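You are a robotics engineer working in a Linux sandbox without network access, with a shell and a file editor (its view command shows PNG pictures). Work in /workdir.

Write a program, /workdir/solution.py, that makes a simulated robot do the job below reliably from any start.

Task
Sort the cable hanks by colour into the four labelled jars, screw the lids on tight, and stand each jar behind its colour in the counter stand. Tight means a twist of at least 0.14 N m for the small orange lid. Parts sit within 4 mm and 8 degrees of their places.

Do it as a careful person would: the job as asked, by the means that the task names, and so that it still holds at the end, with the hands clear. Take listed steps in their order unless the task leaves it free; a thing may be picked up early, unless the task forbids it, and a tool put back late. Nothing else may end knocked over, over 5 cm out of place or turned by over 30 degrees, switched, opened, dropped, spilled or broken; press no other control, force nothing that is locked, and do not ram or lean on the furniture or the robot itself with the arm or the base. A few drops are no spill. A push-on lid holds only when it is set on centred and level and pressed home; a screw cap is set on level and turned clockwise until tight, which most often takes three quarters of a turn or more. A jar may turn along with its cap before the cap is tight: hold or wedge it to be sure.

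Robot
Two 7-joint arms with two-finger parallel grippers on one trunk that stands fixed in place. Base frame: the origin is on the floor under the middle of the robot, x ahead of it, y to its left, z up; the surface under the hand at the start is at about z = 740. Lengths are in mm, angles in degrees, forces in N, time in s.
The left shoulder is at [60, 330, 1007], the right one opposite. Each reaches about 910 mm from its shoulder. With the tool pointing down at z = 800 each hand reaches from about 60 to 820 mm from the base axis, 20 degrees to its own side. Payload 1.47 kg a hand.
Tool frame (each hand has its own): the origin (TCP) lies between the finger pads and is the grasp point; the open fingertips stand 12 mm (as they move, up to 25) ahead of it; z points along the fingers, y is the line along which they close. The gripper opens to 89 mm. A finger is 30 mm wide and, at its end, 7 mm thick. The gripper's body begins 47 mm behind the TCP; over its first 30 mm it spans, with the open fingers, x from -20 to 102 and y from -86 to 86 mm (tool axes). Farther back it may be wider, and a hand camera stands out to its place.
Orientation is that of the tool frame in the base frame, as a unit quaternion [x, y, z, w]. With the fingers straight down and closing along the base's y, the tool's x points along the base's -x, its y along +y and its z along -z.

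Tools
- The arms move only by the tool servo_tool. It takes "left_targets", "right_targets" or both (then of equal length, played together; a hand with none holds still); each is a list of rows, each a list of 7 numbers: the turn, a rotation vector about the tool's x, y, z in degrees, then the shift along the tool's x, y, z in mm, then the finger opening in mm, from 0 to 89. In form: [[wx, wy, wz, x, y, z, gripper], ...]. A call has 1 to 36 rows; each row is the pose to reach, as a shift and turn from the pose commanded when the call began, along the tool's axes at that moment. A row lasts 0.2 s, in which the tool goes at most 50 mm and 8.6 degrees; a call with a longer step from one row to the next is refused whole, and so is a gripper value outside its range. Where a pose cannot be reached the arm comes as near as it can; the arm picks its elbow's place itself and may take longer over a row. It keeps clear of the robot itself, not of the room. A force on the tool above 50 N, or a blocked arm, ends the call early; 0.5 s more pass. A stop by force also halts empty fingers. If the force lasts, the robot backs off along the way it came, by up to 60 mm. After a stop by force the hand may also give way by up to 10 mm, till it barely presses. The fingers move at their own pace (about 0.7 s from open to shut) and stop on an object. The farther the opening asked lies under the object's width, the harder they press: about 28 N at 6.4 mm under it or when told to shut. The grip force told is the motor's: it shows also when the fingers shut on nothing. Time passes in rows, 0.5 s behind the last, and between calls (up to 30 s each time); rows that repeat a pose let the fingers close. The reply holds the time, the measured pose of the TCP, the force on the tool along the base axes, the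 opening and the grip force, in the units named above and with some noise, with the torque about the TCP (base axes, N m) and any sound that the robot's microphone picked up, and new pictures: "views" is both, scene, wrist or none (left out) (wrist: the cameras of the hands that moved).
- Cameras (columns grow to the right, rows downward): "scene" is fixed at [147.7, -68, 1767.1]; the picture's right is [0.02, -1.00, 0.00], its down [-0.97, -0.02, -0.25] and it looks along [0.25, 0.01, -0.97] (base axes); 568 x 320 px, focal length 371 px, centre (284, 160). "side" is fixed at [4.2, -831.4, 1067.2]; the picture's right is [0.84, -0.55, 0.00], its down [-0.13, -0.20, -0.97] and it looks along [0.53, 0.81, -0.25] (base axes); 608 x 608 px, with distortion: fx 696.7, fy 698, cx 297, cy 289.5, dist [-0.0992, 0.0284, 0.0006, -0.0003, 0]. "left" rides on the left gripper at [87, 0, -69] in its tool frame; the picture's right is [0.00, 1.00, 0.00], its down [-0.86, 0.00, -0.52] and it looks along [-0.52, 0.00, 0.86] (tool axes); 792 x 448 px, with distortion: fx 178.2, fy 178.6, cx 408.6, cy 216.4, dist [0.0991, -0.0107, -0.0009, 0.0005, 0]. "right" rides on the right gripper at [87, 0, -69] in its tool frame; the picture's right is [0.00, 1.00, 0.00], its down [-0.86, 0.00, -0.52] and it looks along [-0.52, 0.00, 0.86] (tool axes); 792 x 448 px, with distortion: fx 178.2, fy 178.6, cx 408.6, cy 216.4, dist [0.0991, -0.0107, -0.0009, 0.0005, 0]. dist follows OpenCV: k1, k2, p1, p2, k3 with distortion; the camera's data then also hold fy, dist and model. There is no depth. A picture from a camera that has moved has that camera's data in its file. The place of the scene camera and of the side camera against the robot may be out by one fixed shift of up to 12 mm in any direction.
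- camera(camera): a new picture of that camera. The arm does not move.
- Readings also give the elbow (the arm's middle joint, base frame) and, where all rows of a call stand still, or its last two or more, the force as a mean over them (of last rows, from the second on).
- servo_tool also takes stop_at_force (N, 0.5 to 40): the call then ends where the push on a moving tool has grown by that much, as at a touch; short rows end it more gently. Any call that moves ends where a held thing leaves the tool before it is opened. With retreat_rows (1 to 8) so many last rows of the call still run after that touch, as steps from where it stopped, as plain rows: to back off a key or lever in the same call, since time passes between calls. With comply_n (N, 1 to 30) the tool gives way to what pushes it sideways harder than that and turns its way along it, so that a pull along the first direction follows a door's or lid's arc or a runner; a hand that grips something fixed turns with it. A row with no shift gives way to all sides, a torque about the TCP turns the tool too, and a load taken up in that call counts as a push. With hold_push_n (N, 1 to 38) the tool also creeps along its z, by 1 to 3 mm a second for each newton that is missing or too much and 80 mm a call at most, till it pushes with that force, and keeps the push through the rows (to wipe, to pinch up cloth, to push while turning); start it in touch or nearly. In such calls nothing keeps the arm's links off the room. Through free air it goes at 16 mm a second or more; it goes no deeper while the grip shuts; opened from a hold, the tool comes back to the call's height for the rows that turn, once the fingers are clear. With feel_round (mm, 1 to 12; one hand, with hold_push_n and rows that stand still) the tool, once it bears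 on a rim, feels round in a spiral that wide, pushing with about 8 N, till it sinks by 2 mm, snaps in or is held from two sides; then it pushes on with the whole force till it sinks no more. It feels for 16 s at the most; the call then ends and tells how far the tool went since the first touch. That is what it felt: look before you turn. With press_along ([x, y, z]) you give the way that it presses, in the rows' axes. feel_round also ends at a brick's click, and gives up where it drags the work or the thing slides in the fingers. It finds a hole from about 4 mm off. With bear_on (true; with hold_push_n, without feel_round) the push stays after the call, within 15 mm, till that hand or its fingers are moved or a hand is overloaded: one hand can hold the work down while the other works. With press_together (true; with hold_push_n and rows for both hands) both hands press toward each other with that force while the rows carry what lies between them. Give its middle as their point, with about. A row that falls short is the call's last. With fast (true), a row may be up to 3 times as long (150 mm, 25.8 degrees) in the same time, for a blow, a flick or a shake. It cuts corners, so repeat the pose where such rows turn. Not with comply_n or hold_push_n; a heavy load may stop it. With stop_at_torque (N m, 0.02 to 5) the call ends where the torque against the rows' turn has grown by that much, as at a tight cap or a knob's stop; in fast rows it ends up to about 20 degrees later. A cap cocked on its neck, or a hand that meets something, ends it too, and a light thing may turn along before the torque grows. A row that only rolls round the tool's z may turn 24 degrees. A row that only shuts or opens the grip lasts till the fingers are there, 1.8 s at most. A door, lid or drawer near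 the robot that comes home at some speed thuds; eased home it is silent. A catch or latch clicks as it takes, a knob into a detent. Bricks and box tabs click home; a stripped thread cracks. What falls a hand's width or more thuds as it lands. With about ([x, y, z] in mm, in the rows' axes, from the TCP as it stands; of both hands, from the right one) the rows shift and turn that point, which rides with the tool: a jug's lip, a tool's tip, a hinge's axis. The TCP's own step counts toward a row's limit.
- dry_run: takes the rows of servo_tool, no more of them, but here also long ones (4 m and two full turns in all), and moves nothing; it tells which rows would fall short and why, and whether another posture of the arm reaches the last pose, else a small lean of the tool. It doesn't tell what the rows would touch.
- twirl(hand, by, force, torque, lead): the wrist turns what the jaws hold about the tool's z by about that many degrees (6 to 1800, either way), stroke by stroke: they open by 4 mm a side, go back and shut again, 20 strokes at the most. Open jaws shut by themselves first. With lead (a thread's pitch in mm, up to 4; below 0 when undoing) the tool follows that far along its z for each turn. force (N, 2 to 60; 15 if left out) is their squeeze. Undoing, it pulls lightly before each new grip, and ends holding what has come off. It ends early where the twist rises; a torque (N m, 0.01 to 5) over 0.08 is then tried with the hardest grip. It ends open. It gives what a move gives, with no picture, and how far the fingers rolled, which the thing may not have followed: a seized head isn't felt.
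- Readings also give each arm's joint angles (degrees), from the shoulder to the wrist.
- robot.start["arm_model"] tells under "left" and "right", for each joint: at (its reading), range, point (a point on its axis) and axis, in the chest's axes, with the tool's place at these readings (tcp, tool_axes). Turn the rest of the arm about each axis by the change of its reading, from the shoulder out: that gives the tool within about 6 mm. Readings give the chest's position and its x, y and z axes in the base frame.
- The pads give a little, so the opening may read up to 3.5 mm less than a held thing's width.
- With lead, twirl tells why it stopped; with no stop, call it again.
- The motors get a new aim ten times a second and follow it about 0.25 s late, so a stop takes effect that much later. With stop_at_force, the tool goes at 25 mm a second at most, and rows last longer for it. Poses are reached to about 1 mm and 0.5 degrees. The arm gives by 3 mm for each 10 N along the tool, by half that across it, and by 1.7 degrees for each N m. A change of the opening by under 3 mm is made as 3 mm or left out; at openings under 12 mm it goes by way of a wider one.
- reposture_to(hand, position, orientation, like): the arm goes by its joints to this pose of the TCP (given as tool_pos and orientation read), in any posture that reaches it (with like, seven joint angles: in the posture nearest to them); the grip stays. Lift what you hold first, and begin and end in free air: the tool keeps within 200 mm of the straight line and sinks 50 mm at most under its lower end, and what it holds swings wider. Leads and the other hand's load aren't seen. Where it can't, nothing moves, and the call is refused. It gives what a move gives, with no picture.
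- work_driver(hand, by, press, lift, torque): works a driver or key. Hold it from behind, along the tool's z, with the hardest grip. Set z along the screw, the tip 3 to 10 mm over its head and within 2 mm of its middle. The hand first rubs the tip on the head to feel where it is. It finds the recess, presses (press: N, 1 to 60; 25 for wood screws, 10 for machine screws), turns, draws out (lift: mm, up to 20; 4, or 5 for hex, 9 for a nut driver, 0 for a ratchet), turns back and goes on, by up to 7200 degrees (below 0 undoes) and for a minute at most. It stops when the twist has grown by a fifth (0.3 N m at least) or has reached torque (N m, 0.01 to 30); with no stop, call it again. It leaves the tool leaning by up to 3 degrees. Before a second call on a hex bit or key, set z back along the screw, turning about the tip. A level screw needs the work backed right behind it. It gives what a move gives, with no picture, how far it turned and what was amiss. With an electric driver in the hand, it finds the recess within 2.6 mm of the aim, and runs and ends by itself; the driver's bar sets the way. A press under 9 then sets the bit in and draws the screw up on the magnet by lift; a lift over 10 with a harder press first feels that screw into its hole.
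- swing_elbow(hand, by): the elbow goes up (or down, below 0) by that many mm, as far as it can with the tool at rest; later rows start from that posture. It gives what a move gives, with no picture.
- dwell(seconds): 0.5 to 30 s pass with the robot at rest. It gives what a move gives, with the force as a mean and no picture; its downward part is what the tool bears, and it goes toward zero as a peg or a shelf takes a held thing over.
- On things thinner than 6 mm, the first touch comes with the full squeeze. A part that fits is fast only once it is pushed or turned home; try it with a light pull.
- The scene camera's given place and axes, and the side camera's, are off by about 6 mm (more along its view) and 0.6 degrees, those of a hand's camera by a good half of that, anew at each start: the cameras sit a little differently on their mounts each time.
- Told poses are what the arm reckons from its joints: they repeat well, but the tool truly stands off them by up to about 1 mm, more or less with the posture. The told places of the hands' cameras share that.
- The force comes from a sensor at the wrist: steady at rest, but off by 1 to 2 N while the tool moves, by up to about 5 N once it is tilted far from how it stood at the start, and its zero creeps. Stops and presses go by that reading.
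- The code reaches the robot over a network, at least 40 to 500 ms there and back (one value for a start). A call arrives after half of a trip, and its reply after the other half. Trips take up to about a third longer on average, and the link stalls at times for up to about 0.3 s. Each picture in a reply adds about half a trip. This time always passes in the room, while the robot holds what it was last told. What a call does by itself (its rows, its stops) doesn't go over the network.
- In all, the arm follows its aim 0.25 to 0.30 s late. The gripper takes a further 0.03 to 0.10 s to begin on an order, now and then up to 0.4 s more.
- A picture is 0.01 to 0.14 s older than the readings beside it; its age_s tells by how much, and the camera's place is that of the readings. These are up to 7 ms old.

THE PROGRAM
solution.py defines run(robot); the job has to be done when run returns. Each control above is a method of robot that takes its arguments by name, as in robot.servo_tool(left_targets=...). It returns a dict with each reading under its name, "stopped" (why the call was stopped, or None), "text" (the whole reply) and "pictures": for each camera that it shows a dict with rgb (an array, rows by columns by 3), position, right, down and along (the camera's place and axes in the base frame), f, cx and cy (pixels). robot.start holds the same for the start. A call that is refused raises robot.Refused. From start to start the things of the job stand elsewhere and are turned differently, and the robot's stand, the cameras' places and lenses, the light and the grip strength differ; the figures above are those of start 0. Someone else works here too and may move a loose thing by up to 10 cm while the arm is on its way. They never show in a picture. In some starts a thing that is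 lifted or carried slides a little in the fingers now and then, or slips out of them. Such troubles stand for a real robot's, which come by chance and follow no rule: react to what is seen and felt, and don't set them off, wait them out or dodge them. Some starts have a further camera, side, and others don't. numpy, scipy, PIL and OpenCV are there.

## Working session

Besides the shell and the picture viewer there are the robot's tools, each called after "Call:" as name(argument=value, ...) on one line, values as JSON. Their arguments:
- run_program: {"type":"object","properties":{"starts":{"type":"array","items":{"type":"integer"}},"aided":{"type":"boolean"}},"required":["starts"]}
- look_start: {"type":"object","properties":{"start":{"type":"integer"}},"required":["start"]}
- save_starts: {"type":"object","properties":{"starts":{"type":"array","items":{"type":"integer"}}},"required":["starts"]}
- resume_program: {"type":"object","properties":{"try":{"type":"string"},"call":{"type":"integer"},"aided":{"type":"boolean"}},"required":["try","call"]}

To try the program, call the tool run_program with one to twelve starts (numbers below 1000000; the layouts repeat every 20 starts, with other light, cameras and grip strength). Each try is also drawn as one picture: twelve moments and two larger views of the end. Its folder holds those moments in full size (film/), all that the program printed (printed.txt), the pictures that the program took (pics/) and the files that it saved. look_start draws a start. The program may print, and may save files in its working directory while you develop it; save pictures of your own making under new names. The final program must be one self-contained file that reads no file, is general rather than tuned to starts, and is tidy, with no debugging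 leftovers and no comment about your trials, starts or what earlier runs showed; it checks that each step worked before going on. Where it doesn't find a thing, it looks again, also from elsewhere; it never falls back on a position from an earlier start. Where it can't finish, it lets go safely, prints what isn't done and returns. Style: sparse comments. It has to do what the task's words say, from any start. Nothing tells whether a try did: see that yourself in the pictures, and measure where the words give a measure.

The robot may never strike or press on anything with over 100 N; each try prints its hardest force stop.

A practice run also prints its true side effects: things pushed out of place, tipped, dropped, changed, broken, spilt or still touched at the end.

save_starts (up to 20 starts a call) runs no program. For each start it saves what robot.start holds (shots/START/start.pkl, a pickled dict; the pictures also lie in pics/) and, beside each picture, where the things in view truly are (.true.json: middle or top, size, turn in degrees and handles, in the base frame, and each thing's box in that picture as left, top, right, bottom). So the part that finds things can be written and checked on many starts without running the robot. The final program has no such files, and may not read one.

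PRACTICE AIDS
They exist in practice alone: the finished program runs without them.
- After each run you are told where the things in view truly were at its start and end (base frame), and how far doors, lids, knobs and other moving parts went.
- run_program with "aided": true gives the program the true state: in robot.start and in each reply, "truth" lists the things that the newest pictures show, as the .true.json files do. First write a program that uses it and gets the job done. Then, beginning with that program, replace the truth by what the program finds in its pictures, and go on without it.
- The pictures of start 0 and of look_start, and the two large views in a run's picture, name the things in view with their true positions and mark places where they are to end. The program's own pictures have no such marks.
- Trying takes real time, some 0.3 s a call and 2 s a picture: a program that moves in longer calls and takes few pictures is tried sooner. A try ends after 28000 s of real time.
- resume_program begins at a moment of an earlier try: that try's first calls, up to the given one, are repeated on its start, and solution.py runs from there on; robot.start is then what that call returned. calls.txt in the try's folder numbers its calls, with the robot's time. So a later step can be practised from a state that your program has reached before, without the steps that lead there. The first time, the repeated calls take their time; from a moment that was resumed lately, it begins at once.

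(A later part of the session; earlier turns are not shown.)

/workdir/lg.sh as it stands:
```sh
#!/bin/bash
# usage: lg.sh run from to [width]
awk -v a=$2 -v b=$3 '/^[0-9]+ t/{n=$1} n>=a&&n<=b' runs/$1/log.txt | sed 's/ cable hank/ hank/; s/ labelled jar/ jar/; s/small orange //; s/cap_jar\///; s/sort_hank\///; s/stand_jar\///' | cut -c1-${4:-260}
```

```bash
cd /workdir; ls runs/015_start263 | grep -v pkl | head -20; for r in 263 267 273; do grep -i -h -E "hardest" runs/015_start$r/* 2>/dev/null | grep -v Binary | head -3| cut -c1-300; done; ./lg.sh 015_start263 108 118 420; ./lg.sh 015_start267 109 116 420;  ./lg.sh 015_start273 104 110 420
```

```text
calls.txt
film
film.png
log.txt
pics
printed.txt
solution.py
    extra = [l[:170] for l in r['text'].split('\n') if not l.startswith(('time', 'left_', 'right_', 'chest', 'left joints', 'right joints', 'hardest', 'stops so far'))]
    extra = [l[:170] for l in r['text'].split('\n') if not l.startswith(('time', 'left_', 'right_', 'chest', 'left joints', 'right joints', 'hardest', 'stops so far'))]
    extra = [l[:170] for l in r['text'].split('\n') if not l.startswith(('time', 'left_', 'right_', 'chest', 'left joints', 'right joints', 'hardest', 'stops so far'))]
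108 t248.8 put_hank/let_go/fingers l [380.9 142.5 919.8 -108.3 55.0] q [46 -5 -44 140 52 73 -135] F [-0.2 -0.4 0.2] T [0.04 -0.05 0.01] w 47.7 
      > blue jar [375.0 127.0 818.0] yaw -60.0 tilt 0 rel [-74 0 72]
      > blue hank [375.0 118.0 808.0] yaw -111.0 tilt 171 rel [-77 -2 85]
      > blue hank [378.0 136.0 809.0] yaw 55.0 tilt 11 rel [-87 0 69]
109 t249.9 put_hank/go l [380.1 142.6 988.6 -108.1 54.9] q [44 -16 -40 138 45 75 -123] F [-0.5 -0.5 0.0] T [0.02 -0.07 0.03] w 47.7 
110 t256.9 take_hank/go l [271.9 396.3 948.1 91.4 -34.9] q [-46 -32 1 151 25 87 39] F [-0.1 -0.1 0.0] T [0.01 -0.03 0.03] w 47.7 
111 t0.0 PIC take_hank-see_hank l
   SEE hank [271.1 349.2] 92 err [1.1 -5.8] -2.0
112 t258.9 take_hank/grasp/go l [269.0 394.1 810.2 92.3 -35.1] q [-43 -13 2 162 32 59 27] F [0.0 -0.4 0.0] T [0.05 -0.01 0.02] w 47.7 
113 t261.0 take_hank/grasp/go l [269.9 394.3 778.3 92.2 -34.9] q [-42 -6 2 162 35 52 23] F [-0.1 -0.5 0.1] T [0.07 -0.02 0.03] w 47.7 
114 t262.1 take_hank/grasp/fingers l [261.7 395.2 780.1 91.6 -34.9] q [-43 -7 2 163 33 54 24] F [-1.2 0.8 1.3] T [0.07 -0.01 0.04] w 25.6 ['stopped in row 1 (left hand): the force on the tool passed its limit at 50 N (the readings are from after the stop); the commanded pose is now the measured one']
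      > pink hank [267.0 354.0 762.0] yaw 91.0 tilt 90 rel [-24 4 38]
      > green hank [366.0 -69.0 808.0] yaw 54.0 tilt 164 rel [-400 91 243]
115 t264.0 take_hank/go l [261.4 395.0 987.6 91.7 -35.0] q [-45 -36 -2 148 23 94 42] F [-0.1 -0.3 -0.2] T [0.05 -0.02 0.02] w 21.7 
      > pink hank [264.0 354.0 967.0] yaw 7.0 tilt 91 rel [-22 1 40]
116 t270.6 put_hank/go l [429.2 286.1 1002.8 -95.7 15.1] q [6 -19 -7 131 14 70 -101] F [-0.1 -0.3 -0.1] T [0.05 -0.02 0.01] w 21.3 
      > pink hank [429.0 297.0 958.0] yaw -110.0 tilt 141 rel [-22 1 40]
117 t0.0 PIC put_hank-see_jar l
   SEE jar pink [423.6 228.4] err [-0.4 -1.6]
118 t272.7 put_hank/go l [425.4 246.6 1018.7 -96.1 54.9] q [7 -10 -22 130 46 86 -125] F [-0.1 -0.4 0.0] T [0.06 -0.04 0.03] w 21.3 
      > pink hank [422.0 226.0 978.0] yaw -107.0 tilt 179 rel [-21 1 40]
109 t257.5 take_hank/go l [420.0 247.1 948.3 92.0 -34.9] q [25 -20 -28 143 30 58 72] F [0.3 -0.1 -0.6] T [-0.05 0.02 0.00] w 47.9 
110 t0.0 PIC take_hank-see_hank l
   SEE hank [421.3 199.6] 92 err [1.3 -5.4] -2.4
111 t259.8 take_hank/grasp/go l [420.5 244.5 809.7 91.5 -34.9] q [29 2 -31 147 55 46 45] F [-0.2 0.0 -0.2] T [-0.02 -0.02 0.04] w 47.9 
112 t262.0 take_hank/grasp/go l [420.7 244.1 778.5 91.5 -34.9] q [28 9 -30 146 62 46 38] F [-0.1 -0.1 0.0] T [0.01 -0.01 0.03] w 47.9 
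113 t263.7 take_hank/grasp/fingers l [421.5 245.0 780.5 91.6 -35.2] q [28 9 -30 146 62 46 37] F [0.1 -0.2 -0.6] T [-0.01 0.01 0.00] w 21.1 ['stopped in row 1 (left hand): the force on the tool passed its limit at 50 N (the readings are from after the stop); the commanded pose is now the measured one']
      > pink hank [422.0 202.0 764.0] yaw 4.0 tilt 91 rel [-26 -1 38]
114 t265.5 take_hank/go l [421.2 244.6 987.3 91.6 -35.1] q [23 -22 -26 139 29 64 76] F [-0.1 -0.1 -0.8] T [-0.03 0.00 0.02] w 21.1 
      > pink hank [421.0 202.0 971.0] yaw 4.0 tilt 91 rel [-25 -1 38]
115 t268.6 put_hank/go l [545.2 31.3 1003.2 59.9 14.9] q [41 20 -4 86 -14 77 100] F [0.0 -0.1 -0.6] T [0.01 0.00 0.01] w 21.1 
      > pink hank [537.0 19.0 960.0] yaw 44.0 tilt 141 rel [-25 -1 38]
116 t0.0 PIC put_hank-see_jar l
   SEE jar pink [573.9 80.6] err [0.9 0.6]
104 t242.5 take_hank/go l [329.2 344.9 948.0 91.9 -35.4] q [-18 -29 -10 150 28 76 55] F [0.3 -1.1 -0.5] T [0.09 0.03 -0.02] w 48.0 
105 t0.0 PIC take_hank-see_hank l
   SEE hank [332.8 299.0] 92 err [0.8 -6.0] -1.9
106 t244.6 take_hank/grasp/go l [330.8 344.8 810.2 91.9 -35.0] q [-14 -9 -11 159 39 53 37] F [0.7 -0.9 -0.3] T [0.09 0.08 -0.06] w 48.0 
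107 t246.8 take_hank/grasp/go l [331.2 344.7 778.7 92.0 -34.9] q [-13 -2 -10 158 45 48 30] F [0.0 -0.6 1.5] T [0.06 0.10 -0.04] w 48.0 
108 t247.8 take_hank/grasp/fingers l [331.2 346.0 779.6 91.9 -34.7] q [-13 -2 -11 158 44 48 31] F [0.8 0.5 0.0] T [0.08 0.05 -0.06] w 29.6 ['stopped in row 1 (left hand): the force on the tool passed its limit at 50 N (the readings are from after the stop); the commanded pose is now the measured one']
      > blue hank [335.0 305.0 762.0] yaw 92.0 tilt 90 rel [-24 3 38]
109 t249.6 take_hank/go l [330.1 346.3 987.1 91.9 -34.9] q [-18 -32 -10 146 26 82 58] F [0.4 -0.2 -0.9] T [-0.03 0.04 -0.03] w 21.2 
      > blue hank [333.0 306.0 957.0] yaw 14.0 tilt 93 rel [-16 2 48]
110 t256.9 put_hank/go l [396.5 131.7 1004.0 -119.8 15.1] q [32 -16 -9 128 13 70 -101] F [-0.4 -0.6 -0.7] T [0.07 -0.05 0.00] w 21.2 
      > blue hank [397.0 137.0 953.0] yaw -138.0 tilt 143 rel [-18 2 48]
```

```bash
cd /workdir; grep -n -E "short" runs/015_start264/log.txt | cut -c1-420 | head; grep -h -E "would meet|itself" runs/01[0-5]*/log.txt | cut -c1-330 | sort | uniq | head -20; ./lg.sh 015_start264 395 410 300; grep -n "short" runs/015_start272/log.txt | cut -c1-400
```

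```text
578:409 t831.2 cap_jar/hold_jar/go r [347.0 281.8 989.5 24.4 76.2] q [63 24 17 107 -107 58 128] F [-4.2 -1.0 3.5] T [-0.23 0.37 -0.12] w 80.6 ['right hand out of reach, approached as far as the arm can: row 9 (row 9: the arm would meet the other arm; short by 3.0 mm and 4.0 degrees)']
579:PRINT Setback: the right arm fell short.
615:434 t888.1 cap_jar/hold_jar/go r [346.2 281.4 989.0 24.4 75.7] q [63 24 17 107 -107 58 128] F [-4.0 -1.1 3.3] T [-0.22 0.34 -0.08] w 80.6 ['right hand out of reach, approached as far as the arm can: row 9 (row 9: the arm would meet the other arm; short by 3.0 mm and 4.0 degrees)']
616:PRINT Setback: the right arm fell short.
673:476 t982.2 cap_jar/hold_jar/go r [346.9 281.9 988.9 24.5 76.1] q [63 24 17 107 -108 58 129] F [-3.9 -0.8 3.0] T [-0.20 0.28 -0.12] w 80.6 ['right hand out of reach, approached as far as the arm can: row 9 (row 9: the arm would meet the other arm; short by 3.0 mm and 4.0 degrees)']
674:PRINT Setback: the right arm fell short.
739:529 t1101.5 cap_jar/hold_jar/go r [346.8 282.1 989.3 24.6 76.8] q [63 24 17 107 -108 58 130] F [-4.1 -0.9 2.9] T [-0.19 0.28 -0.10] w 80.6 ['right hand out of reach, approached as far as the arm can: row 9 (row 9: the arm would meet the other arm; short by 3.0 mm and 3.0 degrees)']
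740:PRINT Setback: the right arm fell short.
807:584 t1237.8 cap_jar/hold_jar/go r [346.5 281.4 989.1 24.4 76.3] q [63 24 17 107 -108 58 129] F [-3.9 -1.1 2.9] T [-0.20 0.29 -0.08] w 80.6 ['right hand out of reach, approached as far as the arm can: row 9 (row 9: the arm would meet the other arm; short by 3.0 mm and 4.0 degrees)']
808:PRINT Setback: the right arm fell short.
108 t220.6 sort_hank/put_hank/go l [356.9 -229.7 1003.4 15.0 55.1] q [50 41 47 78 -80 98 117] F [0.0 0.1 -0.9] T [-0.01 -0.07 0.00] w 22.3 ['left hand out of reach, approached as far as the arm can: row 1 (row 1: the arm would meet the other arm; short by 5.0 mm and 0.0 degrees)']
109 t221.6 sort_hank/put_hank/go l [356.9 -229.8 1003.7 15.0 55.1] q [50 41 47 78 -80 98 117] F [0.1 0.2 -0.7] T [-0.02 -0.03 -0.01] w 22.3 ['left hand out of reach, approached as far as the arm can: row 1 (row 1: the arm would meet the other arm; short by 5.0 mm and 0.0 degrees)']
136 t278.2 sort_hank/put_hank/go l [356.5 -229.6 1016.7 15.0 54.9] q [49 41 49 77 -80 100 115] F [-0.1 0.3 -0.8] T [-0.03 -0.06 -0.03] w 22.3 ['left hand out of reach, approached as far as the arm can: row 1 (row 1: the arm would meet the other arm; short by 18.0 mm and 0.0 degrees)']
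161 t332.2 sort_hank/put_hank/go l [358.6 -227.3 1019.1 15.6 54.3] q [48 41 50 77 -80 100 115] F [0.0 0.6 -1.3] T [-0.02 -0.08 -0.05] w 22.3 ['left hand out of reach, approached as far as the arm can: row 17 (row 17: the arm would meet the other arm; short by 4.0 mm and 1.0 degrees)']
163 t333.6 sort_hank/put_hank/go l [358.4 -227.1 1019.5 15.5 54.3] q [48 41 50 77 -80 100 115] F [0.3 0.2 -0.8] T [-0.03 -0.02 -0.02] w 22.3 ['left hand out of reach, approached as far as the arm can: row 1 (row 1: the arm would meet the other arm; short by 21.0 mm and 1.0 degrees)']
185 t353.7 cap_jar/hold_jar/go l [408.4 -163.3 985.8 23.9 79.9] q [57 41 31 87 -89 107 128] F [-1.3 -0.3 1.2] T [0.01 0.15 -0.12] w 80.1 ['left hand out of reach, approached as far as the arm can: row 23 (row 23: the arm would meet the other arm; short by 39.0 mm and 0.0 degrees)']
187 t412.8 sort_hank/put_hank/go r [407.9 52.1 986.9 -60.3 54.7] q [55 33 18 79 -49 109 135] F [-0.3 1.4 2.6] T [0.19 0.14 -0.04] w 26.4 ['right hand out of reach, approached as far as the arm can: row 7 (row 7: the arm would meet the other arm; short by 3.0 mm and 0.0 degrees)']
188 t386.5 sort_hank/put_hank/go l [358.2 -218.0 1019.7 1.2 53.4] q [33 31 58 95 -81 84 111] F [0.0 -0.1 -0.9] T [-0.02 -0.06 0.01] w 22.0 ['left hand out of reach, approached as far as the arm can: row 17 (row 17: the arm would meet the other arm; short by 10.0 mm and 2.0 degrees)']
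213 t440.6 sort_hank/put_hank/go l [359.6 -219.4 1021.9 1.3 53.6] q [34 31 58 94 -81 84 111] F [-0.3 -0.2 -0.7] T [-0.01 -0.05 0.04] w 22.0 ['left hand out of reach, approached as far as the arm can: row 17 (row 17: the arm would meet the other arm; short by 8.0 mm and 2.0 degrees)']
384 t970.5 cap_jar/hold_jar/go l [379.4 -188.3 990.7 -3.2 67.8] q [49 20 32 110 -88 72 123] F [1.7 -1.5 0.9] T [0.10 0.23 0.18] w 80.0 ['left hand out of reach, approached as far as the arm can: row 8 (row 8: the arm would meet the other arm; short by 4.0 mm and 5.0 degrees)']
409 t831.2 cap_jar/hold_jar/go r [347.0 281.8 989.5 24.4 76.2] q [63 24 17 107 -107 58 128] F [-4.2 -1.0 3.5] T [-0.23 0.37 -0.12] w 80.6 ['right hand out of reach, approached as far as the arm can: row 9 (row 9: the arm would meet the other arm; short by 3.0 mm and 4.0 degrees)']
434 t888.1 cap_jar/hold_jar/go r [346.2 281.4 989.0 24.4 75.7] q [63 24 17 107 -107 58 128] F [-4.0 -1.1 3.3] T [-0.22 0.34 -0.08] w 80.6 ['right hand out of reach, approached as far as the arm can: row 9 (row 9: the arm would meet the other arm; short by 3.0 mm and 4.0 degrees)']
476 t982.2 cap_jar/hold_jar/go r [346.9 281.9 988.9 24.5 76.1] q [63 24 17 107 -108 58 129] F [-3.9 -0.8 3.0] T [-0.20 0.28 -0.12] w 80.6 ['right hand out of reach, approached as far as the arm can: row 9 (row 9: the arm would meet the other arm; short by 3.0 mm and 4.0 degrees)']
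529 t1101.5 cap_jar/hold_jar/go r [346.8 282.1 989.3 24.6 76.8] q [63 24 17 107 -108 58 130] F [-4.1 -0.9 2.9] T [-0.19 0.28 -0.10] w 80.6 ['right hand out of reach, approached as far as the arm can: row 9 (row 9: the arm would meet the other arm; short by 3.0 mm and 3.0 degrees)']
584 t1237.8 cap_jar/hold_jar/go r [346.5 281.4 989.1 24.4 76.3] q [63 24 17 107 -108 58 129] F [-3.9 -1.1 2.9] T [-0.20 0.29 -0.08] w 80.6 ['right hand out of reach, approached as far as the arm can: row 9 (row 9: the arm would meet the other arm; short by 3.0 mm and 4.0 degrees)']
637 t1363.2 cap_jar/hold_jar/go r [346.0 282.2 989.8 24.5 76.3] q [63 24 17 107 -108 58 129] F [-3.8 -0.9 3.0] T [-0.21 0.28 -0.10] w 80.6 ['right hand out of reach, approached as far as the arm can: row 9 (row 9: the arm would meet the other arm; short by 3.0 mm and 4.0 degrees)']
81 t164.4 sort_hank/put_hank/go l [355.4 -230.7 942.0 15.2 54.5] q [52 43 41 81 -78 93 122] F [-0.3 0.1 -1.0] T [0.00 -0.09 0.00] w 21.6 ['left hand out of reach, approached as far as the arm can: row 12 (row 12: the arm would meet the other arm; short by 4.0 mm and 0.0 degrees)']
8260 t10797.9 cap_jar/hold_jar/go r [540.9 92.7 992.3 -24.3 61.2] q [64 28 -7 93 -65 68 114] F [-2.8 -4.8 -0.1] T [0.32 -0.21 0.70] w 80.0 ['right hand out of reach, approached as far as the arm can: row 7 (row 7: the arm would meet the other arm; short by 4.0 mm and 4.0 degrees)']
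8261 t10798.7 recover/withdraw/go l [330.0 294.5 1038.3 -0.1 -0.0] q [2 -41 4 140 3 81 4] F [-0.6 0.7 -0.1] T [-0.09 -0.11 0.01] w 58.9 ['left hand out of reach, approached as far as the arm can: row 1 (row 1: the arm would meet the other arm; short by 5.0 mm and 0.0 degrees)']
8317 t10924.4 cap_jar/hold_jar/go r [541.3 93.1 993.2 -24.3 61.5] q [33 32 34 92 -81 83 117] F [-3.8 -4.5 -0.9] T [0.26 -0.35 0.73] w 80.0 ['right hand out of reach, approached as far as the arm can: row 7 (row 7: the arm would meet the other arm; short by 3.0 mm and 4.0 degrees)']
395 t802.8 shift_jar/fetch_jar/go l [353.6 285.6 875.7 -40.1 -0.5] q [14 -27 -6 158 -4 49 -28] F [-0.8 0.1 -0.2] T [-0.05 -0.14 -0.01] w 52.8 
      > pink jar [354.0 286.0 823.0] yaw -75.0 tilt 1 rel [1 -1 53]
      > pink hank [358.0 286.0 813.0] yaw -89.0 tilt 163 rel [4 -3 63]
      > pink hank [340.0 287.0 814.0] yaw -3.0 tilt 3 rel [-11 8 62]
396 t804.4 prepare_hold/shift_jar/go l [354.1 285.5 870.3 -40.1 -0.4] q [14 -26 -6 159 -4 48 -28] F [-0.9 0.0 1.0] T [-0.03 -0.15 -0.01] w 52.8 ["stopped in row 3 (left hand): the force on the tool changed by as much as was asked; the commanded pose now lies on the row's line, as far along as the to
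      > pink jar [354.0 285.0 818.0] yaw -75.0 tilt 1 rel [1 0 52]
      > pink hank [359.0 286.0 807.0] yaw -89.0 tilt 163 rel [4 -4 63]
      > pink hank [340.0 287.0 808.0] yaw -3.0 tilt 3 rel [-11 8 62]
397 t805.5 shift_jar/let_go/fingers l [354.2 285.5 870.3 -40.1 -0.4] q [14 -26 -6 159 -4 48 -28] F [-1.0 0.0 1.0] T [-0.03 -0.17 -0.01] w 75.6 
      > pink hank [358.0 287.0 807.0] yaw -89.0 tilt 162 rel [2 -4 63]
398 t807.0 shift_jar/rest/go l [353.2 284.8 1037.2 -40.2 -0.3] q [14 -36 -4 137 -3 79 -29] F [-0.6 0.2 0.3] T [-0.06 -0.12 -0.02] w 75.6 
399 t808.6 shift_jar/rest/unwind l [329.7 575.4 1038.5 -0.0 0.2] q [-7 -26 -29 127 -12 77 -31] F [-0.8 0.1 0.7] T [-0.03 -0.14 -0.02] w 75.6 
   HOLD 5.4s pink right
400 t812.9 take_lid/go l [278.6 219.4 872.3 100.1 0.4] q [-8 -48 38 166 31 60 102] F [-0.6 -0.2 0.7] T [0.00 -0.10 -0.02] w 78.7 
401 t0.0 PIC take_lid-see_lid l
   SEE lid [278.0 220.8 763.4] axis [-0.6 -1.0] err [0.1 1.0 -0.6] true tilt 0
402 t814.4 take_lid/grasp/go l [279.1 220.6 803.2 99.7 -0.1] q [-9 -34 46 171 38 41 100] F [-0.4 0.0 0.4] T [-0.02 -0.09 0.00] w 78.7 
403 t816.6 take_lid/grasp/go l [277.9 220.8 771.6 100.2 -0.3] q [-8 -22 46 173 36 27 103] F [-0.8 0.3 0.5] T [-0.06 -0.14 -0.02] w 78.7 
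404 t818.3 take_lid/grasp/fingers l [277.8 220.9 771.5 100.2 -0.3] q [-8 -22 46 173 36 27 103] F [-0.9 0.1 1.0] T [-0.03 -0.15 -0.01] w 58.1 
405 t820.2 take_lid/rest/go l [278.3 219.7 1037.6 100.2 -0.2] q [-9 -53 23 143 18 88 105] F [-0.8 0.1 0.6] T [-0.04 -0.13 -0.01] w 58.1 
      > lid [278.0 219.0 1022.0] yaw 90.0 tilt 0 rel [-1 -0 16]
406 t823.8 take_lid/rest/unwind l [330.5 574.9 1037.7 0.1 -0.1] q [-6 -26 -30 127 -13 77 -30] F [-1.0 -0.3 0.5] T [0.03 -0.17 -0.02] w 58.1 
      > lid [330.0 575.0 1022.0] yaw -10.0 tilt 0 rel [-0 -0 16]
407 t828.2 hold_jar/go r [302.5 262.4 1003.0 24.5 15.2] q [45 29 35 81 -30 68 61] F [-1.1 0.1 0.5] T [-0.03 -0.14 -0.02] w 80.6 
408 t0.0 PIC hold_jar-see_jar r
   SEE jar pink [354.3 285.6] err [0.3 -0.4]
409 t831.2 hold_jar/go r [347.0 281.8 989.5 24.4 76.2] q [63 24 17 107 -107 58 128] F [-4.2 -1.0 3.5] T [-0.23 0.37 -0.12] w 80.6 ['right hand out of reach, approached as far as the arm can: row 9 (row 9: the arm would meet the other arm; short by 3.0 mm and 4.0 degrees)']
PRINT Setback: the right arm fell short.
410 t832.3 withdraw/rest/go r [346.7 282.3 1036.8 24.4 76.2] q [62 20 18 106 -103 56 122] F [-4.1 -1.0 3.7] T [-0.24 0.37 -0.12] w 80.6 
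717:485 t892.8 stand_jar/go l [647.5 -29.4 976.7 -100.1 0.2] q [30 61 9 22 -8 97 -67] F [0.8 -0.6 0.4] T [0.07 0.14 0.02] w 71.7 ['left hand out of reach, approached as far as the arm can: row 4 (row 4: the arm is stretched; short by 12.0 mm and 0.0 degrees)']
718:PRINT Setback: the left arm fell short.
719:486 t893.7 withdraw/rest/go l [645.9 -28.9 977.5 -100.1 0.1] q [30 62 8 21 -7 98 -67] F [0.5 -0.2 0.5] T [0.01 0.08 0.02] w 71.7 ['left hand out of reach, approached as far as the arm can: row 1 (row 1: the arm is stretched; short by 28.0 mm and 0.0 degrees)']
```

```bash
cd /workdir; ./lg.sh 015_start270 146 175 250; cat k17.py; cat k12.py
```

```text
146 t356.8 take_lid/rest/go l [430.0 90.2 1036.9 -160.3 0.2] q [39 -7 -6 113 -1 74 -127] F [-0.3 0.0 -0.5] T [0.01 -0.04 0.00] w 58.8 
      > lid [431.0 90.0 1023.0] yaw 4.0 tilt 0 rel [-1 -1 14]
147 t360.1 take_lid/rest/unwind l [329.4 424.9 1037.9 0.1 -0.1] q [-6 -39 -10 138 -6 80 -12] F [-0.4 0.1 0.3] T [-0.01 -0.06 0.00] w 58.4 
      > lid [329.0 425.0 1012.0] yaw 171.0 tilt 1 rel [-0 -0 26]
148 t365.4 hold_jar/go r [521.3 150.7 1002.3 -22.0 14.9] q [44 38 13 60 -23 80 79] F [-0.2 0.4 -0.4] T [-0.06 -0.06 0.01] w 80.0 
149 t0.0 PIC hold_jar-see_jar r
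   SEE jar pink [573.2 129.9] err [0.2 -0.1]
150 t369.4 hold_jar/go r [566.9 132.3 917.5 -22.3 79.7] q [68 48 -9 83 -80 74 128] F [0.6 0.6 -1.7] T [-0.07 -0.20 -0.09] w 80.0 
151 t374.5 hold_jar/go r [568.2 131.7 815.3 -22.1 80.0] q [68 60 -9 77 -81 73 136] F [0.4 0.4 -1.4] T [-0.06 -0.18 -0.04] w 80.0 
152 t376.6 hold_jar/fingers r [568.1 131.9 815.5 -21.9 80.0] q [68 60 -9 78 -81 73 136] F [0.3 0.4 -1.5] T [-0.07 -0.20 -0.04] w 53.2 
      > pink hank [573.0 144.0 809.0] yaw 95.0 tilt 175 rel [-6 -13 1]
      > pink hank [579.0 123.0 806.0] yaw -91.0 tilt 11 rel [-7 4 15]
153 t379.6 seat_lid/go l [503.1 100.2 1004.2 23.1 -0.0] q [9 4 20 106 -2 70 52] F [-0.3 0.1 0.2] T [0.00 -0.04 0.00] w 58.4 
      > lid [502.0 100.0 978.0] yaw -166.0 tilt 0 rel [-1 -0 26]
154 t0.0 PIC seat_lid-see_jar l
   SEE jar pink [572.4 129.6] err [-0.6 -0.4]
155 t382.0 seat_lid/level_load/go l [573.5 129.8 948.2 22.6 0.2] q [7 17 16 99 -6 64 48] F [-0.1 0.2 0.3] T [-0.03 -0.01 0.00] w 58.4 
      > lid [573.0 130.0 922.0] yaw -166.0 tilt 1 rel [-0 -0 26]
156 t0.0 PIC level_load-see_lid l
   SEE lid [576.8 130.4 937.3] axis [3.6 0.9] err [4.3 1.3 8.3] true tilt 1
157 t383.7 seat_lid/level_load/go l [571.2 129.8 947.1 23.1 3.5] q [8 15 16 103 -8 61 50] F [-0.1 0.3 0.0] T [-0.02 -0.03 0.00] w 58.4 
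      > lid [572.0 130.0 921.0] yaw -166.0 tilt 3 rel [-1 0 26]
158 t0.0 PIC level_load-see_lid l
   SEE lid [575.9 131.3 936.8] axis [2.5 0.5] err [3.5 1.3 7.8] true tilt 3
159 t385.6 insert/settle/go l [569.0 127.3 921.6 23.2 3.7] q [8 16 16 106 -8 56 51] F [-0.5 0.2 4.6] T [0.05 -0.06 0.01] w 58.4 
      > lid [570.0 128.0 895.0] yaw -166.0 tilt 4 rel [-1 -0 27]
160 t386.8 insert/settle/go l [568.6 127.6 921.3 22.7 4.2] q [8 15 16 107 -8 56 51] F [-0.1 0.0 7.3] T [0.11 -0.09 0.00] w 58.4 
161 t388.4 seat_lid/insert/feel l [568.3 127.6 921.2 22.7 4.2] q [8 15 16 107 -8 56 51] F [0.0 0.1 7.0] T [0.12 -0.10 0.01] w 58.4 
162 t389.7 seat_lid/insert/go l [568.0 127.8 921.6 22.7 4.0] q [8 16 16 106 -9 56 51] F [0.3 0.4 2.3] T [-0.05 -0.08 0.01] w 58.4 ["stopped in row 2 (left hand): the force on the tool changed by as much as was asked; the commanded pose now lies on th
163 t391.2 seat_lid/insert/feel l [567.0 127.9 921.7 22.6 3.8] q [8 15 16 106 -8 56 50] F [0.2 -0.4 4.9] T [-0.09 -0.16 0.01] w 58.4 
164 t392.4 seat_lid/insert/go l [567.8 127.3 921.7 22.6 4.1] q [8 16 16 106 -8 56 51] F [-1.7 0.4 9.3] T [-0.04 -0.13 0.01] w 58.4 
165 t393.5 insert/settle/go l [568.7 126.7 921.0 23.1 3.8] q [8 16 16 106 -8 56 51] F [-1.8 0.9 13.8] T [0.05 -0.13 0.00] w 58.4 
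166 t394.6 insert/settle/go l [568.2 126.8 920.4 23.0 4.0] q [8 16 16 106 -9 56 51] F [-2.3 0.5 16.1] T [0.18 -0.14 -0.01] w 58.4 
      > lid [570.0 127.0 894.0] yaw -166.0 tilt 7 rel [-0 1 26]
167 t396.1 seat_lid/insert/feel l [568.7 128.2 913.3 23.2 3.4] q [8 16 16 106 -9 56 51] F [2.8 0.5 6.3] T [0.01 -0.03 0.01] w 58.4 
      > pink jar [572.0 130.0 818.0] yaw -66.0 tilt 1 rel [-2 0 95]
      > pink hank [572.0 144.0 809.0] yaw 96.0 tilt 176 rel [3 -13 105]
      > lid [570.0 129.0 890.0] yaw -167.0 tilt 7 rel [0 -0 23]
168 t397.5 seat_lid/insert/go l [567.9 129.0 912.9 23.0 3.6] q [8 16 16 107 -8 55 51] F [1.6 0.3 0.7] T [0.03 -0.08 0.00] w 58.4 ["stopped in row 2 (left hand): the force on the tool changed by as much as was asked; the commanded pose now lies on the
      > pink hank [569.0 143.0 809.0] yaw 108.0 tilt 177 rel [-0 -12 104]
      > lid [569.0 130.0 889.0] yaw -167.0 tilt 4 rel [-0 -0 24]
169 t399.0 seat_lid/insert/feel l [568.1 128.4 912.4 23.0 3.6] q [8 16 16 107 -8 55 51] F [2.0 1.3 4.4] T [-0.04 -0.12 0.01] w 58.4 
170 t400.2 seat_lid/insert/go l [566.8 128.7 914.2 23.0 3.3] q [8 16 16 106 -8 56 51] F [2.4 0.7 -1.0] T [0.04 -0.06 0.00] w 58.4 
      > lid [568.0 129.0 891.0] yaw -167.0 tilt 4 rel [-0 0 23]
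171 t402.1 insert/settle/go l [569.2 126.7 918.9 23.0 3.8] q [8 16 16 106 -8 56 51] F [-1.7 0.6 0.4] T [0.02 0.00 0.02] w 58.4 
      > pink jar [573.0 129.0 818.0] yaw -66.0 tilt 1 rel [-2 -1 101]
      > pink hank [571.0 143.0 809.0] yaw 108.0 tilt 177 rel [1 -14 110]
      > pink hank [579.0 124.0 807.0] yaw -82.0 tilt 10 rel [1 6 112]
      > lid [571.0 127.0 895.0] yaw -167.0 tilt 4 rel [0 0 24]
172 t403.6 seat_lid/insert/feel l [569.3 126.8 918.9 23.0 3.8] q [8 16 16 106 -8 56 51] F [-1.4 1.0 0.2] T [0.01 0.03 0.01] w 58.4 
173 t405.1 seat_lid/insert/go l [569.4 126.5 918.7 23.0 3.8] q [8 16 16 106 -8 56 51] F [-0.5 0.4 0.6] T [0.05 0.00 0.00] w 58.4 ["stopped in row 3 (left hand): the force on the tool changed by as much as was asked; the commanded pose now lies on the
174 t406.7 seat_lid/insert/feel l [569.7 126.8 918.3 23.0 3.9] q [8 16 16 106 -9 56 51] F [-1.6 0.7 6.1] T [0.19 0.10 0.02] w 58.4 
175 t407.8 seat_lid/insert/go l [569.3 126.8 918.5 22.7 3.8] q [8 16 16 106 -8 56 51] F [-1.4 1.0 5.2] T [0.14 0.04 0.01] w 58.4 
import re,glob,numpy as np
for f in sorted(glob.glob('runs/01[124]*/log.txt')):
    held={}; out=[]; arm=None; n=0; line=''; cnt=0
    for l in open(f):
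        m=re.match(r'(\d+) t(\S+) (\S+) ([lr]) \[',l)
        if m:
            n=int(m[1]); arm=m[4]; tag=m[3]
            if float(m[2])>1500: break
            if 'grasp/fingers' in tag: held[arm]={}; cnt+=1
            if 'let_go' in tag or 'withdraw/fingers' in tag: held.pop(arm,None)
            continue
        m=re.match(r'\s+> (.*?) \[(.*?)\] yaw (\S+) tilt (\S+) rel \[(.*?)\]',l)
        if m and arm in held:
            rel=np.array(m[5].split(),float); h=held[arm]
            if not h: h['name']=m[1]; h['rel']=rel
            elif h['name']==m[1] and 4.5<np.linalg.norm(rel-h['rel']) and not ('hank' in m[1] and 'hank' not in tag and 'go' in tag and 'jar' in tag):
                out.append(f"{n} {tag} {m[1]} {h['rel']}->{rel} tilt {m[4]}"); h['rel']=rel
    print(f,cnt); [print('   ',o) for o in out[:12]]
from tv import *
import glob
for f in sorted(glob.glob('runs/014*/*level_load-see_lid*.pkl')):
    d=ld(f); st=d['state']; c=d['cam']; p=np.array(st[c+'_tool_pos'])
    v=View(d['pic'],d['mount'],d['grey'])
    lid=min([t for t in d['truth'] if 'lid' in t['name']],key=lambda t:length(np.array(t['centre'])-p))
    jar=lid['centre'][2]-p[2]>-5
    top,axis,share=fit_lid(v,p+(0,0,6 if jar else -6),spread=(5,5),reach=12)
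    print(f[9:22],'JAR' if jar else 'lid',c[0],top-8*axis-lid['centre'],np.degrees(axis[:2]),lid['tilt'],'%.2f'%share)
```

```bash
cd /workdir; sed -i "s#runs/01\[124\]\*#runs/01[1245]*#" k17.py; python3 k17.py | cut -c1-200; grep -h "hardest" runs/015_*/printed.txt | head -3; cat runs/015_start260/printed.txt | head
```

```text
runs/011_start200/log.txt 10
    81 sort_hank/put_hank/go green cable hank [-28.   0.  38.]->[-82. -13.  77.] tilt 16
    95 sort_hank/put_hank/go white cable hank [-28.   1.  38.]->[-79. -11.  80.] tilt 14
    109 sort_hank/put_hank/go blue cable hank [-27.  -1.  38.]->[-75.  -6.  86.] tilt 11
    123 sort_hank/put_hank/go pink cable hank [-34.  -1.  34.]->[-97.   1.  54.] tilt 19
    186 recover/release/go small orange lid [ 0.  1. 15.]->[-7.  0. 14.] tilt 0
runs/011_start201/log.txt 10
runs/011_start207/log.txt 9
    81 sort_hank/put_hank/go green cable hank [-28.  -0.  39.]->[-77.  -6.  86.] tilt 3
    95 sort_hank/put_hank/go white cable hank [-28.  -1.  40.]->[-83. -20.  74.] tilt 5
    109 sort_hank/put_hank/go blue cable hank [-28.  -0.  39.]->[-76.  -9.  82.] tilt 18
    123 sort_hank/put_hank/go pink cable hank [-34.  -1.  33.]->[-98.  13.  51.] tilt 6
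    151 cap_jar/screw/fingers small orange lid [ 2.  1. 15.]->[4. 1. 7.] tilt 2
runs/011_start212/log.txt 17
    49 sort_hank/put_hank/go pink cable hank [-28.  -1.  38.]->[-27.   0.  43.] tilt 2
    81 sort_hank/put_hank/go green cable hank [-28.  -0.  39.]->[-76.  -2.  82.] tilt 20
    95 sort_hank/put_hank/go white cable hank [-28.  -1.  39.]->[-78. -14.  80.] tilt 10
    109 sort_hank/put_hank/go blue cable hank [-28.  -0.  39.]->[-89.  -3.  67.] tilt 12
    241 cap_jar/set_lid/go small orange lid [ 0.  0. 14.]->[1. 0. 9.] tilt 1
runs/012_start220/log.txt 10
    237 sort_hank/put_hank/go green cable hank [-23.  -1.  38.]->[-80.  -9.  81.] tilt 21
    261 sort_hank/put_hank/go blue cable hank [-22.  -2.  37.]->[-76.  -1.  84.] tilt 21
    273 sort_hank/put_hank/go pink cable hank [-34.   1.  33.]->[-92.  -8.  63.] tilt 20
runs/012_start223/log.txt 12
    210 sort_hank/put_hank/go green cable hank [-22.  -1.  37.]->[-85.  11.  73.] tilt 168
    246 sort_hank/put_hank/go pink cable hank [-22.  -0.  37.]->[-92.  -6.  84.] tilt 22
    247 sort_hank/put_hank/go pink cable hank [-92.  -6.  84.]->[-21.  -0.  39.] tilt 177
    247 sort_hank/put_hank/go pink cable hank [-21.  -0.  39.]->[-162.   -1.  135.] tilt 17
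    248 sort_hank/put_hank/go pink cable hank [-162.   -1.  135.]->[-21.  -1.  39.] tilt 177
    249 sort_hank/put_hank/go pink cable hank [-21.  -1.  39.]->[-86.   3.  73.] tilt 20
runs/012_start226/log.txt 9
    137 sort_hank/put_hank/go green cable hank [-23.  -0.  38.]->[-81.   6.  75.] tilt 21
    149 sort_hank/put_hank/go white cable hank [-23.  -0.  38.]->[-82.   4.  83.] tilt 14
    161 sort_hank/put_hank/go blue cable hank [-23.   0.  37.]->[-83.   3.  72.] tilt 20
    173 sort_hank/put_hank/go pink cable hank [-21.  -3.  38.]->[-73.  -4.  89.] tilt 4
runs/012_start229/log.txt 8
    359 sort_hank/put_hank/go green cable hank [-22.  -1.  36.]->[-83. -21.  76.] tilt 5
    375 sort_hank/put_hank/go white cable hank [-22.  -1.  37.]->[-167.  -12.  128.] tilt 7
    376 sort_hank/put_hank/go white cable hank [-167.  -12.  128.]->[-23.  -1.  36.] tilt 176
    380 sort_hank/put_hank/go white cable hank [-23.  -1.  36.]->[-88.  -6.  86.] tilt 10
    381 sort_hank/put_hank/go white cable hank [-88.  -6.  86.]->[-23.  -2.  35.] tilt 174
    381 sort_hank/put_hank/go white cable hank [-23.  -2.  35.]->[-162.   -2.  139.] tilt 10
    382 sort_hank/put_hank/go white cable hank [-162.   -2.  139.]->[-23.  -2.  34.] tilt 174
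    383 sort_hank/put_hank/go white cable hank [-23.  -2.  34.]->[-102.  -24.   97.] tilt 7
    384 sort_hank/put_hank/go white cable hank [-102.  -24.   97.]->[-23.  -1.  35.] tilt 174
    384 sort_hank/put_hank/go white cable hank [-23.  -1.  35.]->[-160.  -19.  140.] tilt 9
    385 sort_hank/put_hank/go white cable hank [-160.  -19.  140.]->[-23.  -1.  34.] tilt 174
    389 sort_hank/put_hank/go white cable hank [-23.  -1.  34.]->[-122.  -12.  132.] tilt 8
runs/014_start242/log.txt 19
    94 sort_hank/put_hank/go white cable hank [-24.   1.  38.]->[-89.   4.  87.] tilt 16
    95 sort_hank/put_hank/go white cable hank [-89.   4.  87.]->[-25.  -1.  37.] tilt 176
    95 sort_hank/put_hank/go white cable hank [-25.  -1.  37.]->[-163.    6.  134.] tilt 16
    96 sort_hank/put_hank/go white cable hank [-163.    6.  134.]->[-25.  -1.  37.] tilt 176
    97 sort_hank/put_hank/go white cable hank [-25.  -1.  37.]->[-79.   3.  82.] tilt 17
    109 sort_hank/put_hank/go blue cable hank [-24.   0.  38.]->[-75.   3.  85.] tilt 20
    121 sort_hank/put_hank/go pink cable hank [-29.   0.  40.]->[-86.  -5.  71.] tilt 158
    495 insert/settle/go pink cable hank [-5.  1. 77.]->[ 8. -9. 78.] tilt 10
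    495 insert/settle/go pink cable hank [ 8. -9. 78.]->[-5.  1. 77.] tilt 162
    526 insert/settle/go blue cable hank [-12.   2.  77.]->[ 4. -4. 76.] tilt 12
runs/014_start245/log.txt 16
    31 sort_hank/put_hank/go white cable hank [-30.   0.  40.]->[-28.   0.  46.] tilt 6
    53 sort_hank/put_hank/go pink cable hank [-30.   0.  40.]->[-29.  -0.  45.] tilt 29
    84 sort_hank/put_hank/go green cable hank [-26.   1.  38.]->[-85.   7.  71.] tilt 21
    96 sort_hank/put_hank/go white cable hank [-24.   0.  38.]->[-81.  12.  75.] tilt 19
    120 sort_hank/put_hank/go pink cable hank [-37.  -1.  34.]->[-98.  -4.  53.] tilt 16
    431 insert/settle/go green cable hank [ 5. 12. 76.]->[-7.  2. 76.] tilt 1
    436 insert/settle/go green cable hank [-7.  2. 76.]->[ 5. 11. 76.] tilt 178
    436 insert/settle/go green cable hank [ 5. 11. 76.]->[-7.  2. 76.] tilt 1
    442 insert/settle/go green cable hank [-7.  2. 76.]->[ 5. 11. 76.] tilt 177
    442 insert/settle/go green cable hank [ 5. 11. 76.]->[-7.  1. 76.] tilt 1
    491 insert/settle/go white cable hank [11. -7. 77.]->[ 3.  5. 77.] tilt 7
runs/014_start248/log.txt 19
    82 sort_hank/put_hank/go green cable hank [-23.   2.  38.]->[-76.  -5.  82.] tilt 161
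    94 sort_hank/put_hank/go white cable hank [-23.   1.  38.]->[-78.   8.  82.] tilt 15
    106 sort_hank/put_hank/go blue cable hank [-24.   1.  38.]->[-83.   7.  74.] tilt 21
    118 sort_hank/put_hank/go pink cable hank [-25.  -2.  38.]->[-77.   4.  85.] tilt 15
    492 withdraw/rest/go pink cable hank [-6.  5. 77.]->[  2. -10.  75.] tilt 13
    493 withdraw/rest/unwind pink cable hank [  2. -10.  75.]->[-6.  4. 77.] tilt 171
    493 withdraw/rest/unwind pink cable hank [-6.  4. 77.]->[  1. -11.  75.] tilt 11
    494 recover/put_back/go pink cable hank [  1. -11.  75.]->[-5.  5. 77.] tilt 171
    494 recover/put_back/go pink cable hank [-5.  5. 77.]->[  3. -10.  74.] tilt 13
    495 recover/put_back/go pink cable hank [  3. -10.  74.]->[-6.  5. 77.] tilt 171
    495 recover/put_back/go pink cable hank [-6.  5. 77.]->[  4. -10.  75.] tilt 12
    542 insert/settle/go blue cable hank [-3.  5. 77.]->[13. -5. 76.] tilt 177
runs/014_start251/log.txt 17
    82 sort_hank/put_hank/go green cable hank [-24.   1.  38.]->[-75.   0.  84.] tilt 18
    106 sort_hank/put_hank/go blue cable hank [-23.   1.  38.]->[-82.   7.  74.] tilt 20
    118 sort_hank/put_hank/go pink cable hank [-24.   0.  37.]->[-78. -16.  82.] tilt 5
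runs/015_start260/log.txt 19
    82 sort_hank/put_hank/go green cable hank [-24.   1.  39.]->[-84.  10.  72.] tilt 19
    94 sort_hank/put_hank/go white cable hank [-24.   0.  39.]->[-95.   4.  88.] tilt 17
    95 sort_hank/put_hank/go white cable hank [-95.   4.  88.]->[-25.  -0.  35.] tilt 174
    97 sort_hank/put_hank/go white cable hank [-25.  -0.  35.]->[-89.   5.  67.] tilt 18
    121 sort_hank/put_hank/go pink cable hank [-38.   0.  33.]->[-91.  -3.  67.] tilt 20
    211 take_lid/rest/unwind small orange lid [-1. -0. 14.]->[118. -27. 287.] tilt 0
runs/015_start261/log.txt 18
    82 sort_hank/put_hank/go green cable hank [-24.  -2.  37.]->[-83.   4.  73.] tilt 19
    94 sort_hank/put_hank/go white cable hank [-23.  -1.  37.]->[-78.   2.  82.] tilt 14
    106 sort_hank/put_hank/go blue cable hank [-29.  -1.  39.]->[-83.  -8.  83.] tilt 19
    118 sort_hank/put_hank/go pink cable hank [-38.  -1.  34.]->[-98.  13.  52.] tilt 6
    352 take_lid/rest/unwind small orange lid [-0. -0. 15.]->[-0. -0. 10.] tilt 1
    471 insert/settle/go blue cable hank [  1. -11.  77.]->[ 4.  4. 77.] tilt 13
runs/015_start263/log.txt 19
    83 sort_hank/put_hank/go green cable hank [-24.   1.  38.]->[-75.   6.  85.] tilt 160
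    95 sort_hank/put_hank/go white cable hank [-23.  -0.  38.]->[-81.  -8.  80.] tilt 23
    107 sort_hank/put_hank/go blue cable hank [-22.  -0.  37.]->[-85.   1.  70.] tilt 21
    118 sort_hank/put_hank/go pink cable hank [-24.   4.  38.]->[-21.   1.  40.] tilt 179
    119 sort_hank/put_hank/go pink cable hank [-21.   1.  40.]->[-86. -12.  70.] tilt 176
runs/015_start264/log.txt 19
    83 sort_hank/put_hank/go green cable hank [-24.   1.  38.]->[-81.  16.  78.] tilt 170
    95 sort_hank/put_hank/go white cable hank [-26.   1.  37.]->[-85.   2.  70.] tilt 22
    479 recover/put_back/go small orange lid [-1. -0. 16.]->[-1. -1. 24.] tilt 0
runs/015_start266/log.txt 17
    94 sort_hank/put_hank/go white cable hank [-22.  -2.  38.]->[-87. -16.  69.] tilt 8
    108 sort_hank/put_hank/go blue cable hank [-24.   1.  39.]->[-26.  -2.  35.] tilt 174
    108 sort_hank/put_hank/go blue cable hank [-26.  -2.  35.]->[-80.   3.  80.] tilt 15
    120 sort_hank/put_hank/go pink cable hank [-26.  -2.  39.]->[-75.   8.  82.] tilt 15
    448 insert/settle/go pink cable hank [-10.  -4.  76.]->[ 7.  0. 75.] tilt 11
runs/015_start267/log.txt 17
    82 sort_hank/put_hank/go green cable hank [-24.  -1.  38.]->[-79. -12.  83.] tilt 10
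    94 sort_hank/put_hank/go white cable hank [-23.  -1.  38.]->[-83.   1.  78.] tilt 17
    106 sort_hank/put_hank/go blue cable hank [-25.  -2.  37.]->[-84.   5.  72.] tilt 21
    121 sort_hank/put_hank/go pink cable hank [-26.  -1.  38.]->[-89.  -1.  69.] tilt 17
runs/015_start269/log.txt 17
    82 sort_hank/put_hank/go green cable hank [-25.   2.  38.]->[-26.  -2.  35.] tilt 174
    82 sort_hank/put_hank/go green cable hank [-26.  -2.  35.]->[-79.   6.  78.] tilt 14
    94 sort_hank/put_hank/go white cable hank [-24.  -1.  38.]->[-79. -17.  81.] tilt 7
    106 sort_hank/put_hank/go blue cable hank [-24.   1.  37.]->[-84.   4.  70.] tilt 21
    118 sort_hank/put_hank/go pink cable hank [-23.  -1.  38.]->[-75.   4.  84.] tilt 16
    147 take_lid/rest/unwind small orange lid [ 0. -0. 14.]->[0. 0. 9.] tilt 1
    490 insert/settle/go blue cable hank [ 10. -10.  78.]->[-0.  1. 79.] tilt 11
    491 insert/settle/go blue cable hank [-0.  1. 79.]->[11. -8. 77.] tilt 179
    491 insert/settle/go blue cable hank [11. -8. 77.]->[-1.  2. 79.] tilt 11
runs/015_start270/log.txt 18
    82 sort_hank/put_hank/go green cable hank [-23.   2.  38.]->[-77.   1.  82.] tilt 17
    94 sort_hank/put_hank/go white cable hank [-25.   1.  38.]->[-83.   5.  73.] tilt 22
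    106 sort_hank/put_hank/go blue cable hank [-23.   2.  38.]->[-84.   9.  71.] tilt 19
    118 sort_hank/put_hank/go pink cable hank [-25.   1.  37.]->[-84.   7.  72.] tilt 20
    147 take_lid/rest/unwind small orange lid [-1. -1. 14.]->[-0. -0. 26.] tilt 1
runs/015_start272/log.txt 17
    82 sort_hank/put_hank/go green cable hank [-25.   1.  39.]->[-26.  -1.  35.] tilt 174
    82 sort_hank/put_hank/go green cable hank [-26.  -1.  35.]->[-79.   3.  81.] tilt 17
    94 sort_hank/put_hank/go white cable hank [-22.  -2.  38.]->[-75.  -1.  85.] tilt 20
    106 sort_hank/put_hank/go blue cable hank [-22.   0.  39.]->[-85. -17.  71.] tilt 5
    118 sort_hank/put_hank/go pink cable hank [-25.  -1.  37.]->[-86.  -7.  69.] tilt 158
runs/015_start273/log.txt 20
    41 sort_hank/put_hank/go blue cable hank [-30.  -0.  40.]->[-32.   1.  44.] tilt 26
    82 sort_hank/put_hank/go green cable hank [-22.   1.  38.]->[-85.   2.  71.] tilt 20
    109 sort_hank/take_hank/go blue cable hank [-24.   3.  38.]->[-16.   2.  48.] tilt 93
    113 sort_hank/put_hank/go blue cable hank [-16.   2.  48.]->[-74. -10.  87.] tilt 21
    125 sort_hank/put_hank/go pink cable hank [-25.   1.  38.]->[-79.  -6.  79.] tilt 21
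    218 fetch_jar/grasp/fingers white cable hank [-5. 11. 61.]->[ 4. -9. 60.] tilt 7
runs/015_start274/log.txt 17
    82 sort_hank/put_hank/go green cable hank [-25.   1.  37.]->[-84.  12.  74.] tilt 166
    94 sort_hank/put_hank/go white cable hank [-25.   1.  37.]->[-78.   3.  83.] tilt 16
    106 sort_hank/put_hank/go blue cable hank [-24.   0.  38.]->[-81.   7.  74.] tilt 21
    114 sort_hank/take_hank/go pink cable hank [-26.   5.  38.]->[-27.  -1.  37.] tilt 91
    118 sort_hank/put_hank/go pink cable hank [-27.  -1.  37.]->[-91.   3.  91.] tilt 16
    119 sort_hank/put_hank/go pink cable hank [-91.   3.  91.]->[-27.  -2.  38.] tilt 176
    121 sort_hank/put_hank/go pink cable hank [-27.  -2.  38.]->[-91.   7.  83.] tilt 15
    122 sort_hank/put_hank/go pink cable hank [-91.   7.  83.]->[-27.  -2.  38.] tilt 176
    122 sort_hank/put_hank/go pink cable hank [-27.  -2.  38.]->[-164.    6.  132.] tilt 13
    123 sort_hank/put_hank/go pink cable hank [-164.    6.  132.]->[-26.  -3.  37.] tilt 176
    130 sort_hank/put_hank/go pink cable hank [-26.  -3.  37.]->[-78.   1.  83.] tilt 15
runs/015_start275/log.txt 16
    82 sort_hank/put_hank/go green cable hank [-24.   1.  36.]->[-80.  16.  78.] tilt 167
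    94 sort_hank/put_hank/go white cable hank [-24.  -0.  36.]->[-76. -13.  85.] tilt 3
    446 insert/settle/go green cable hank [ 8.  3. 77.]->[-8. -4. 77.] tilt 169
Setback: something slipped out of the right hand.
```

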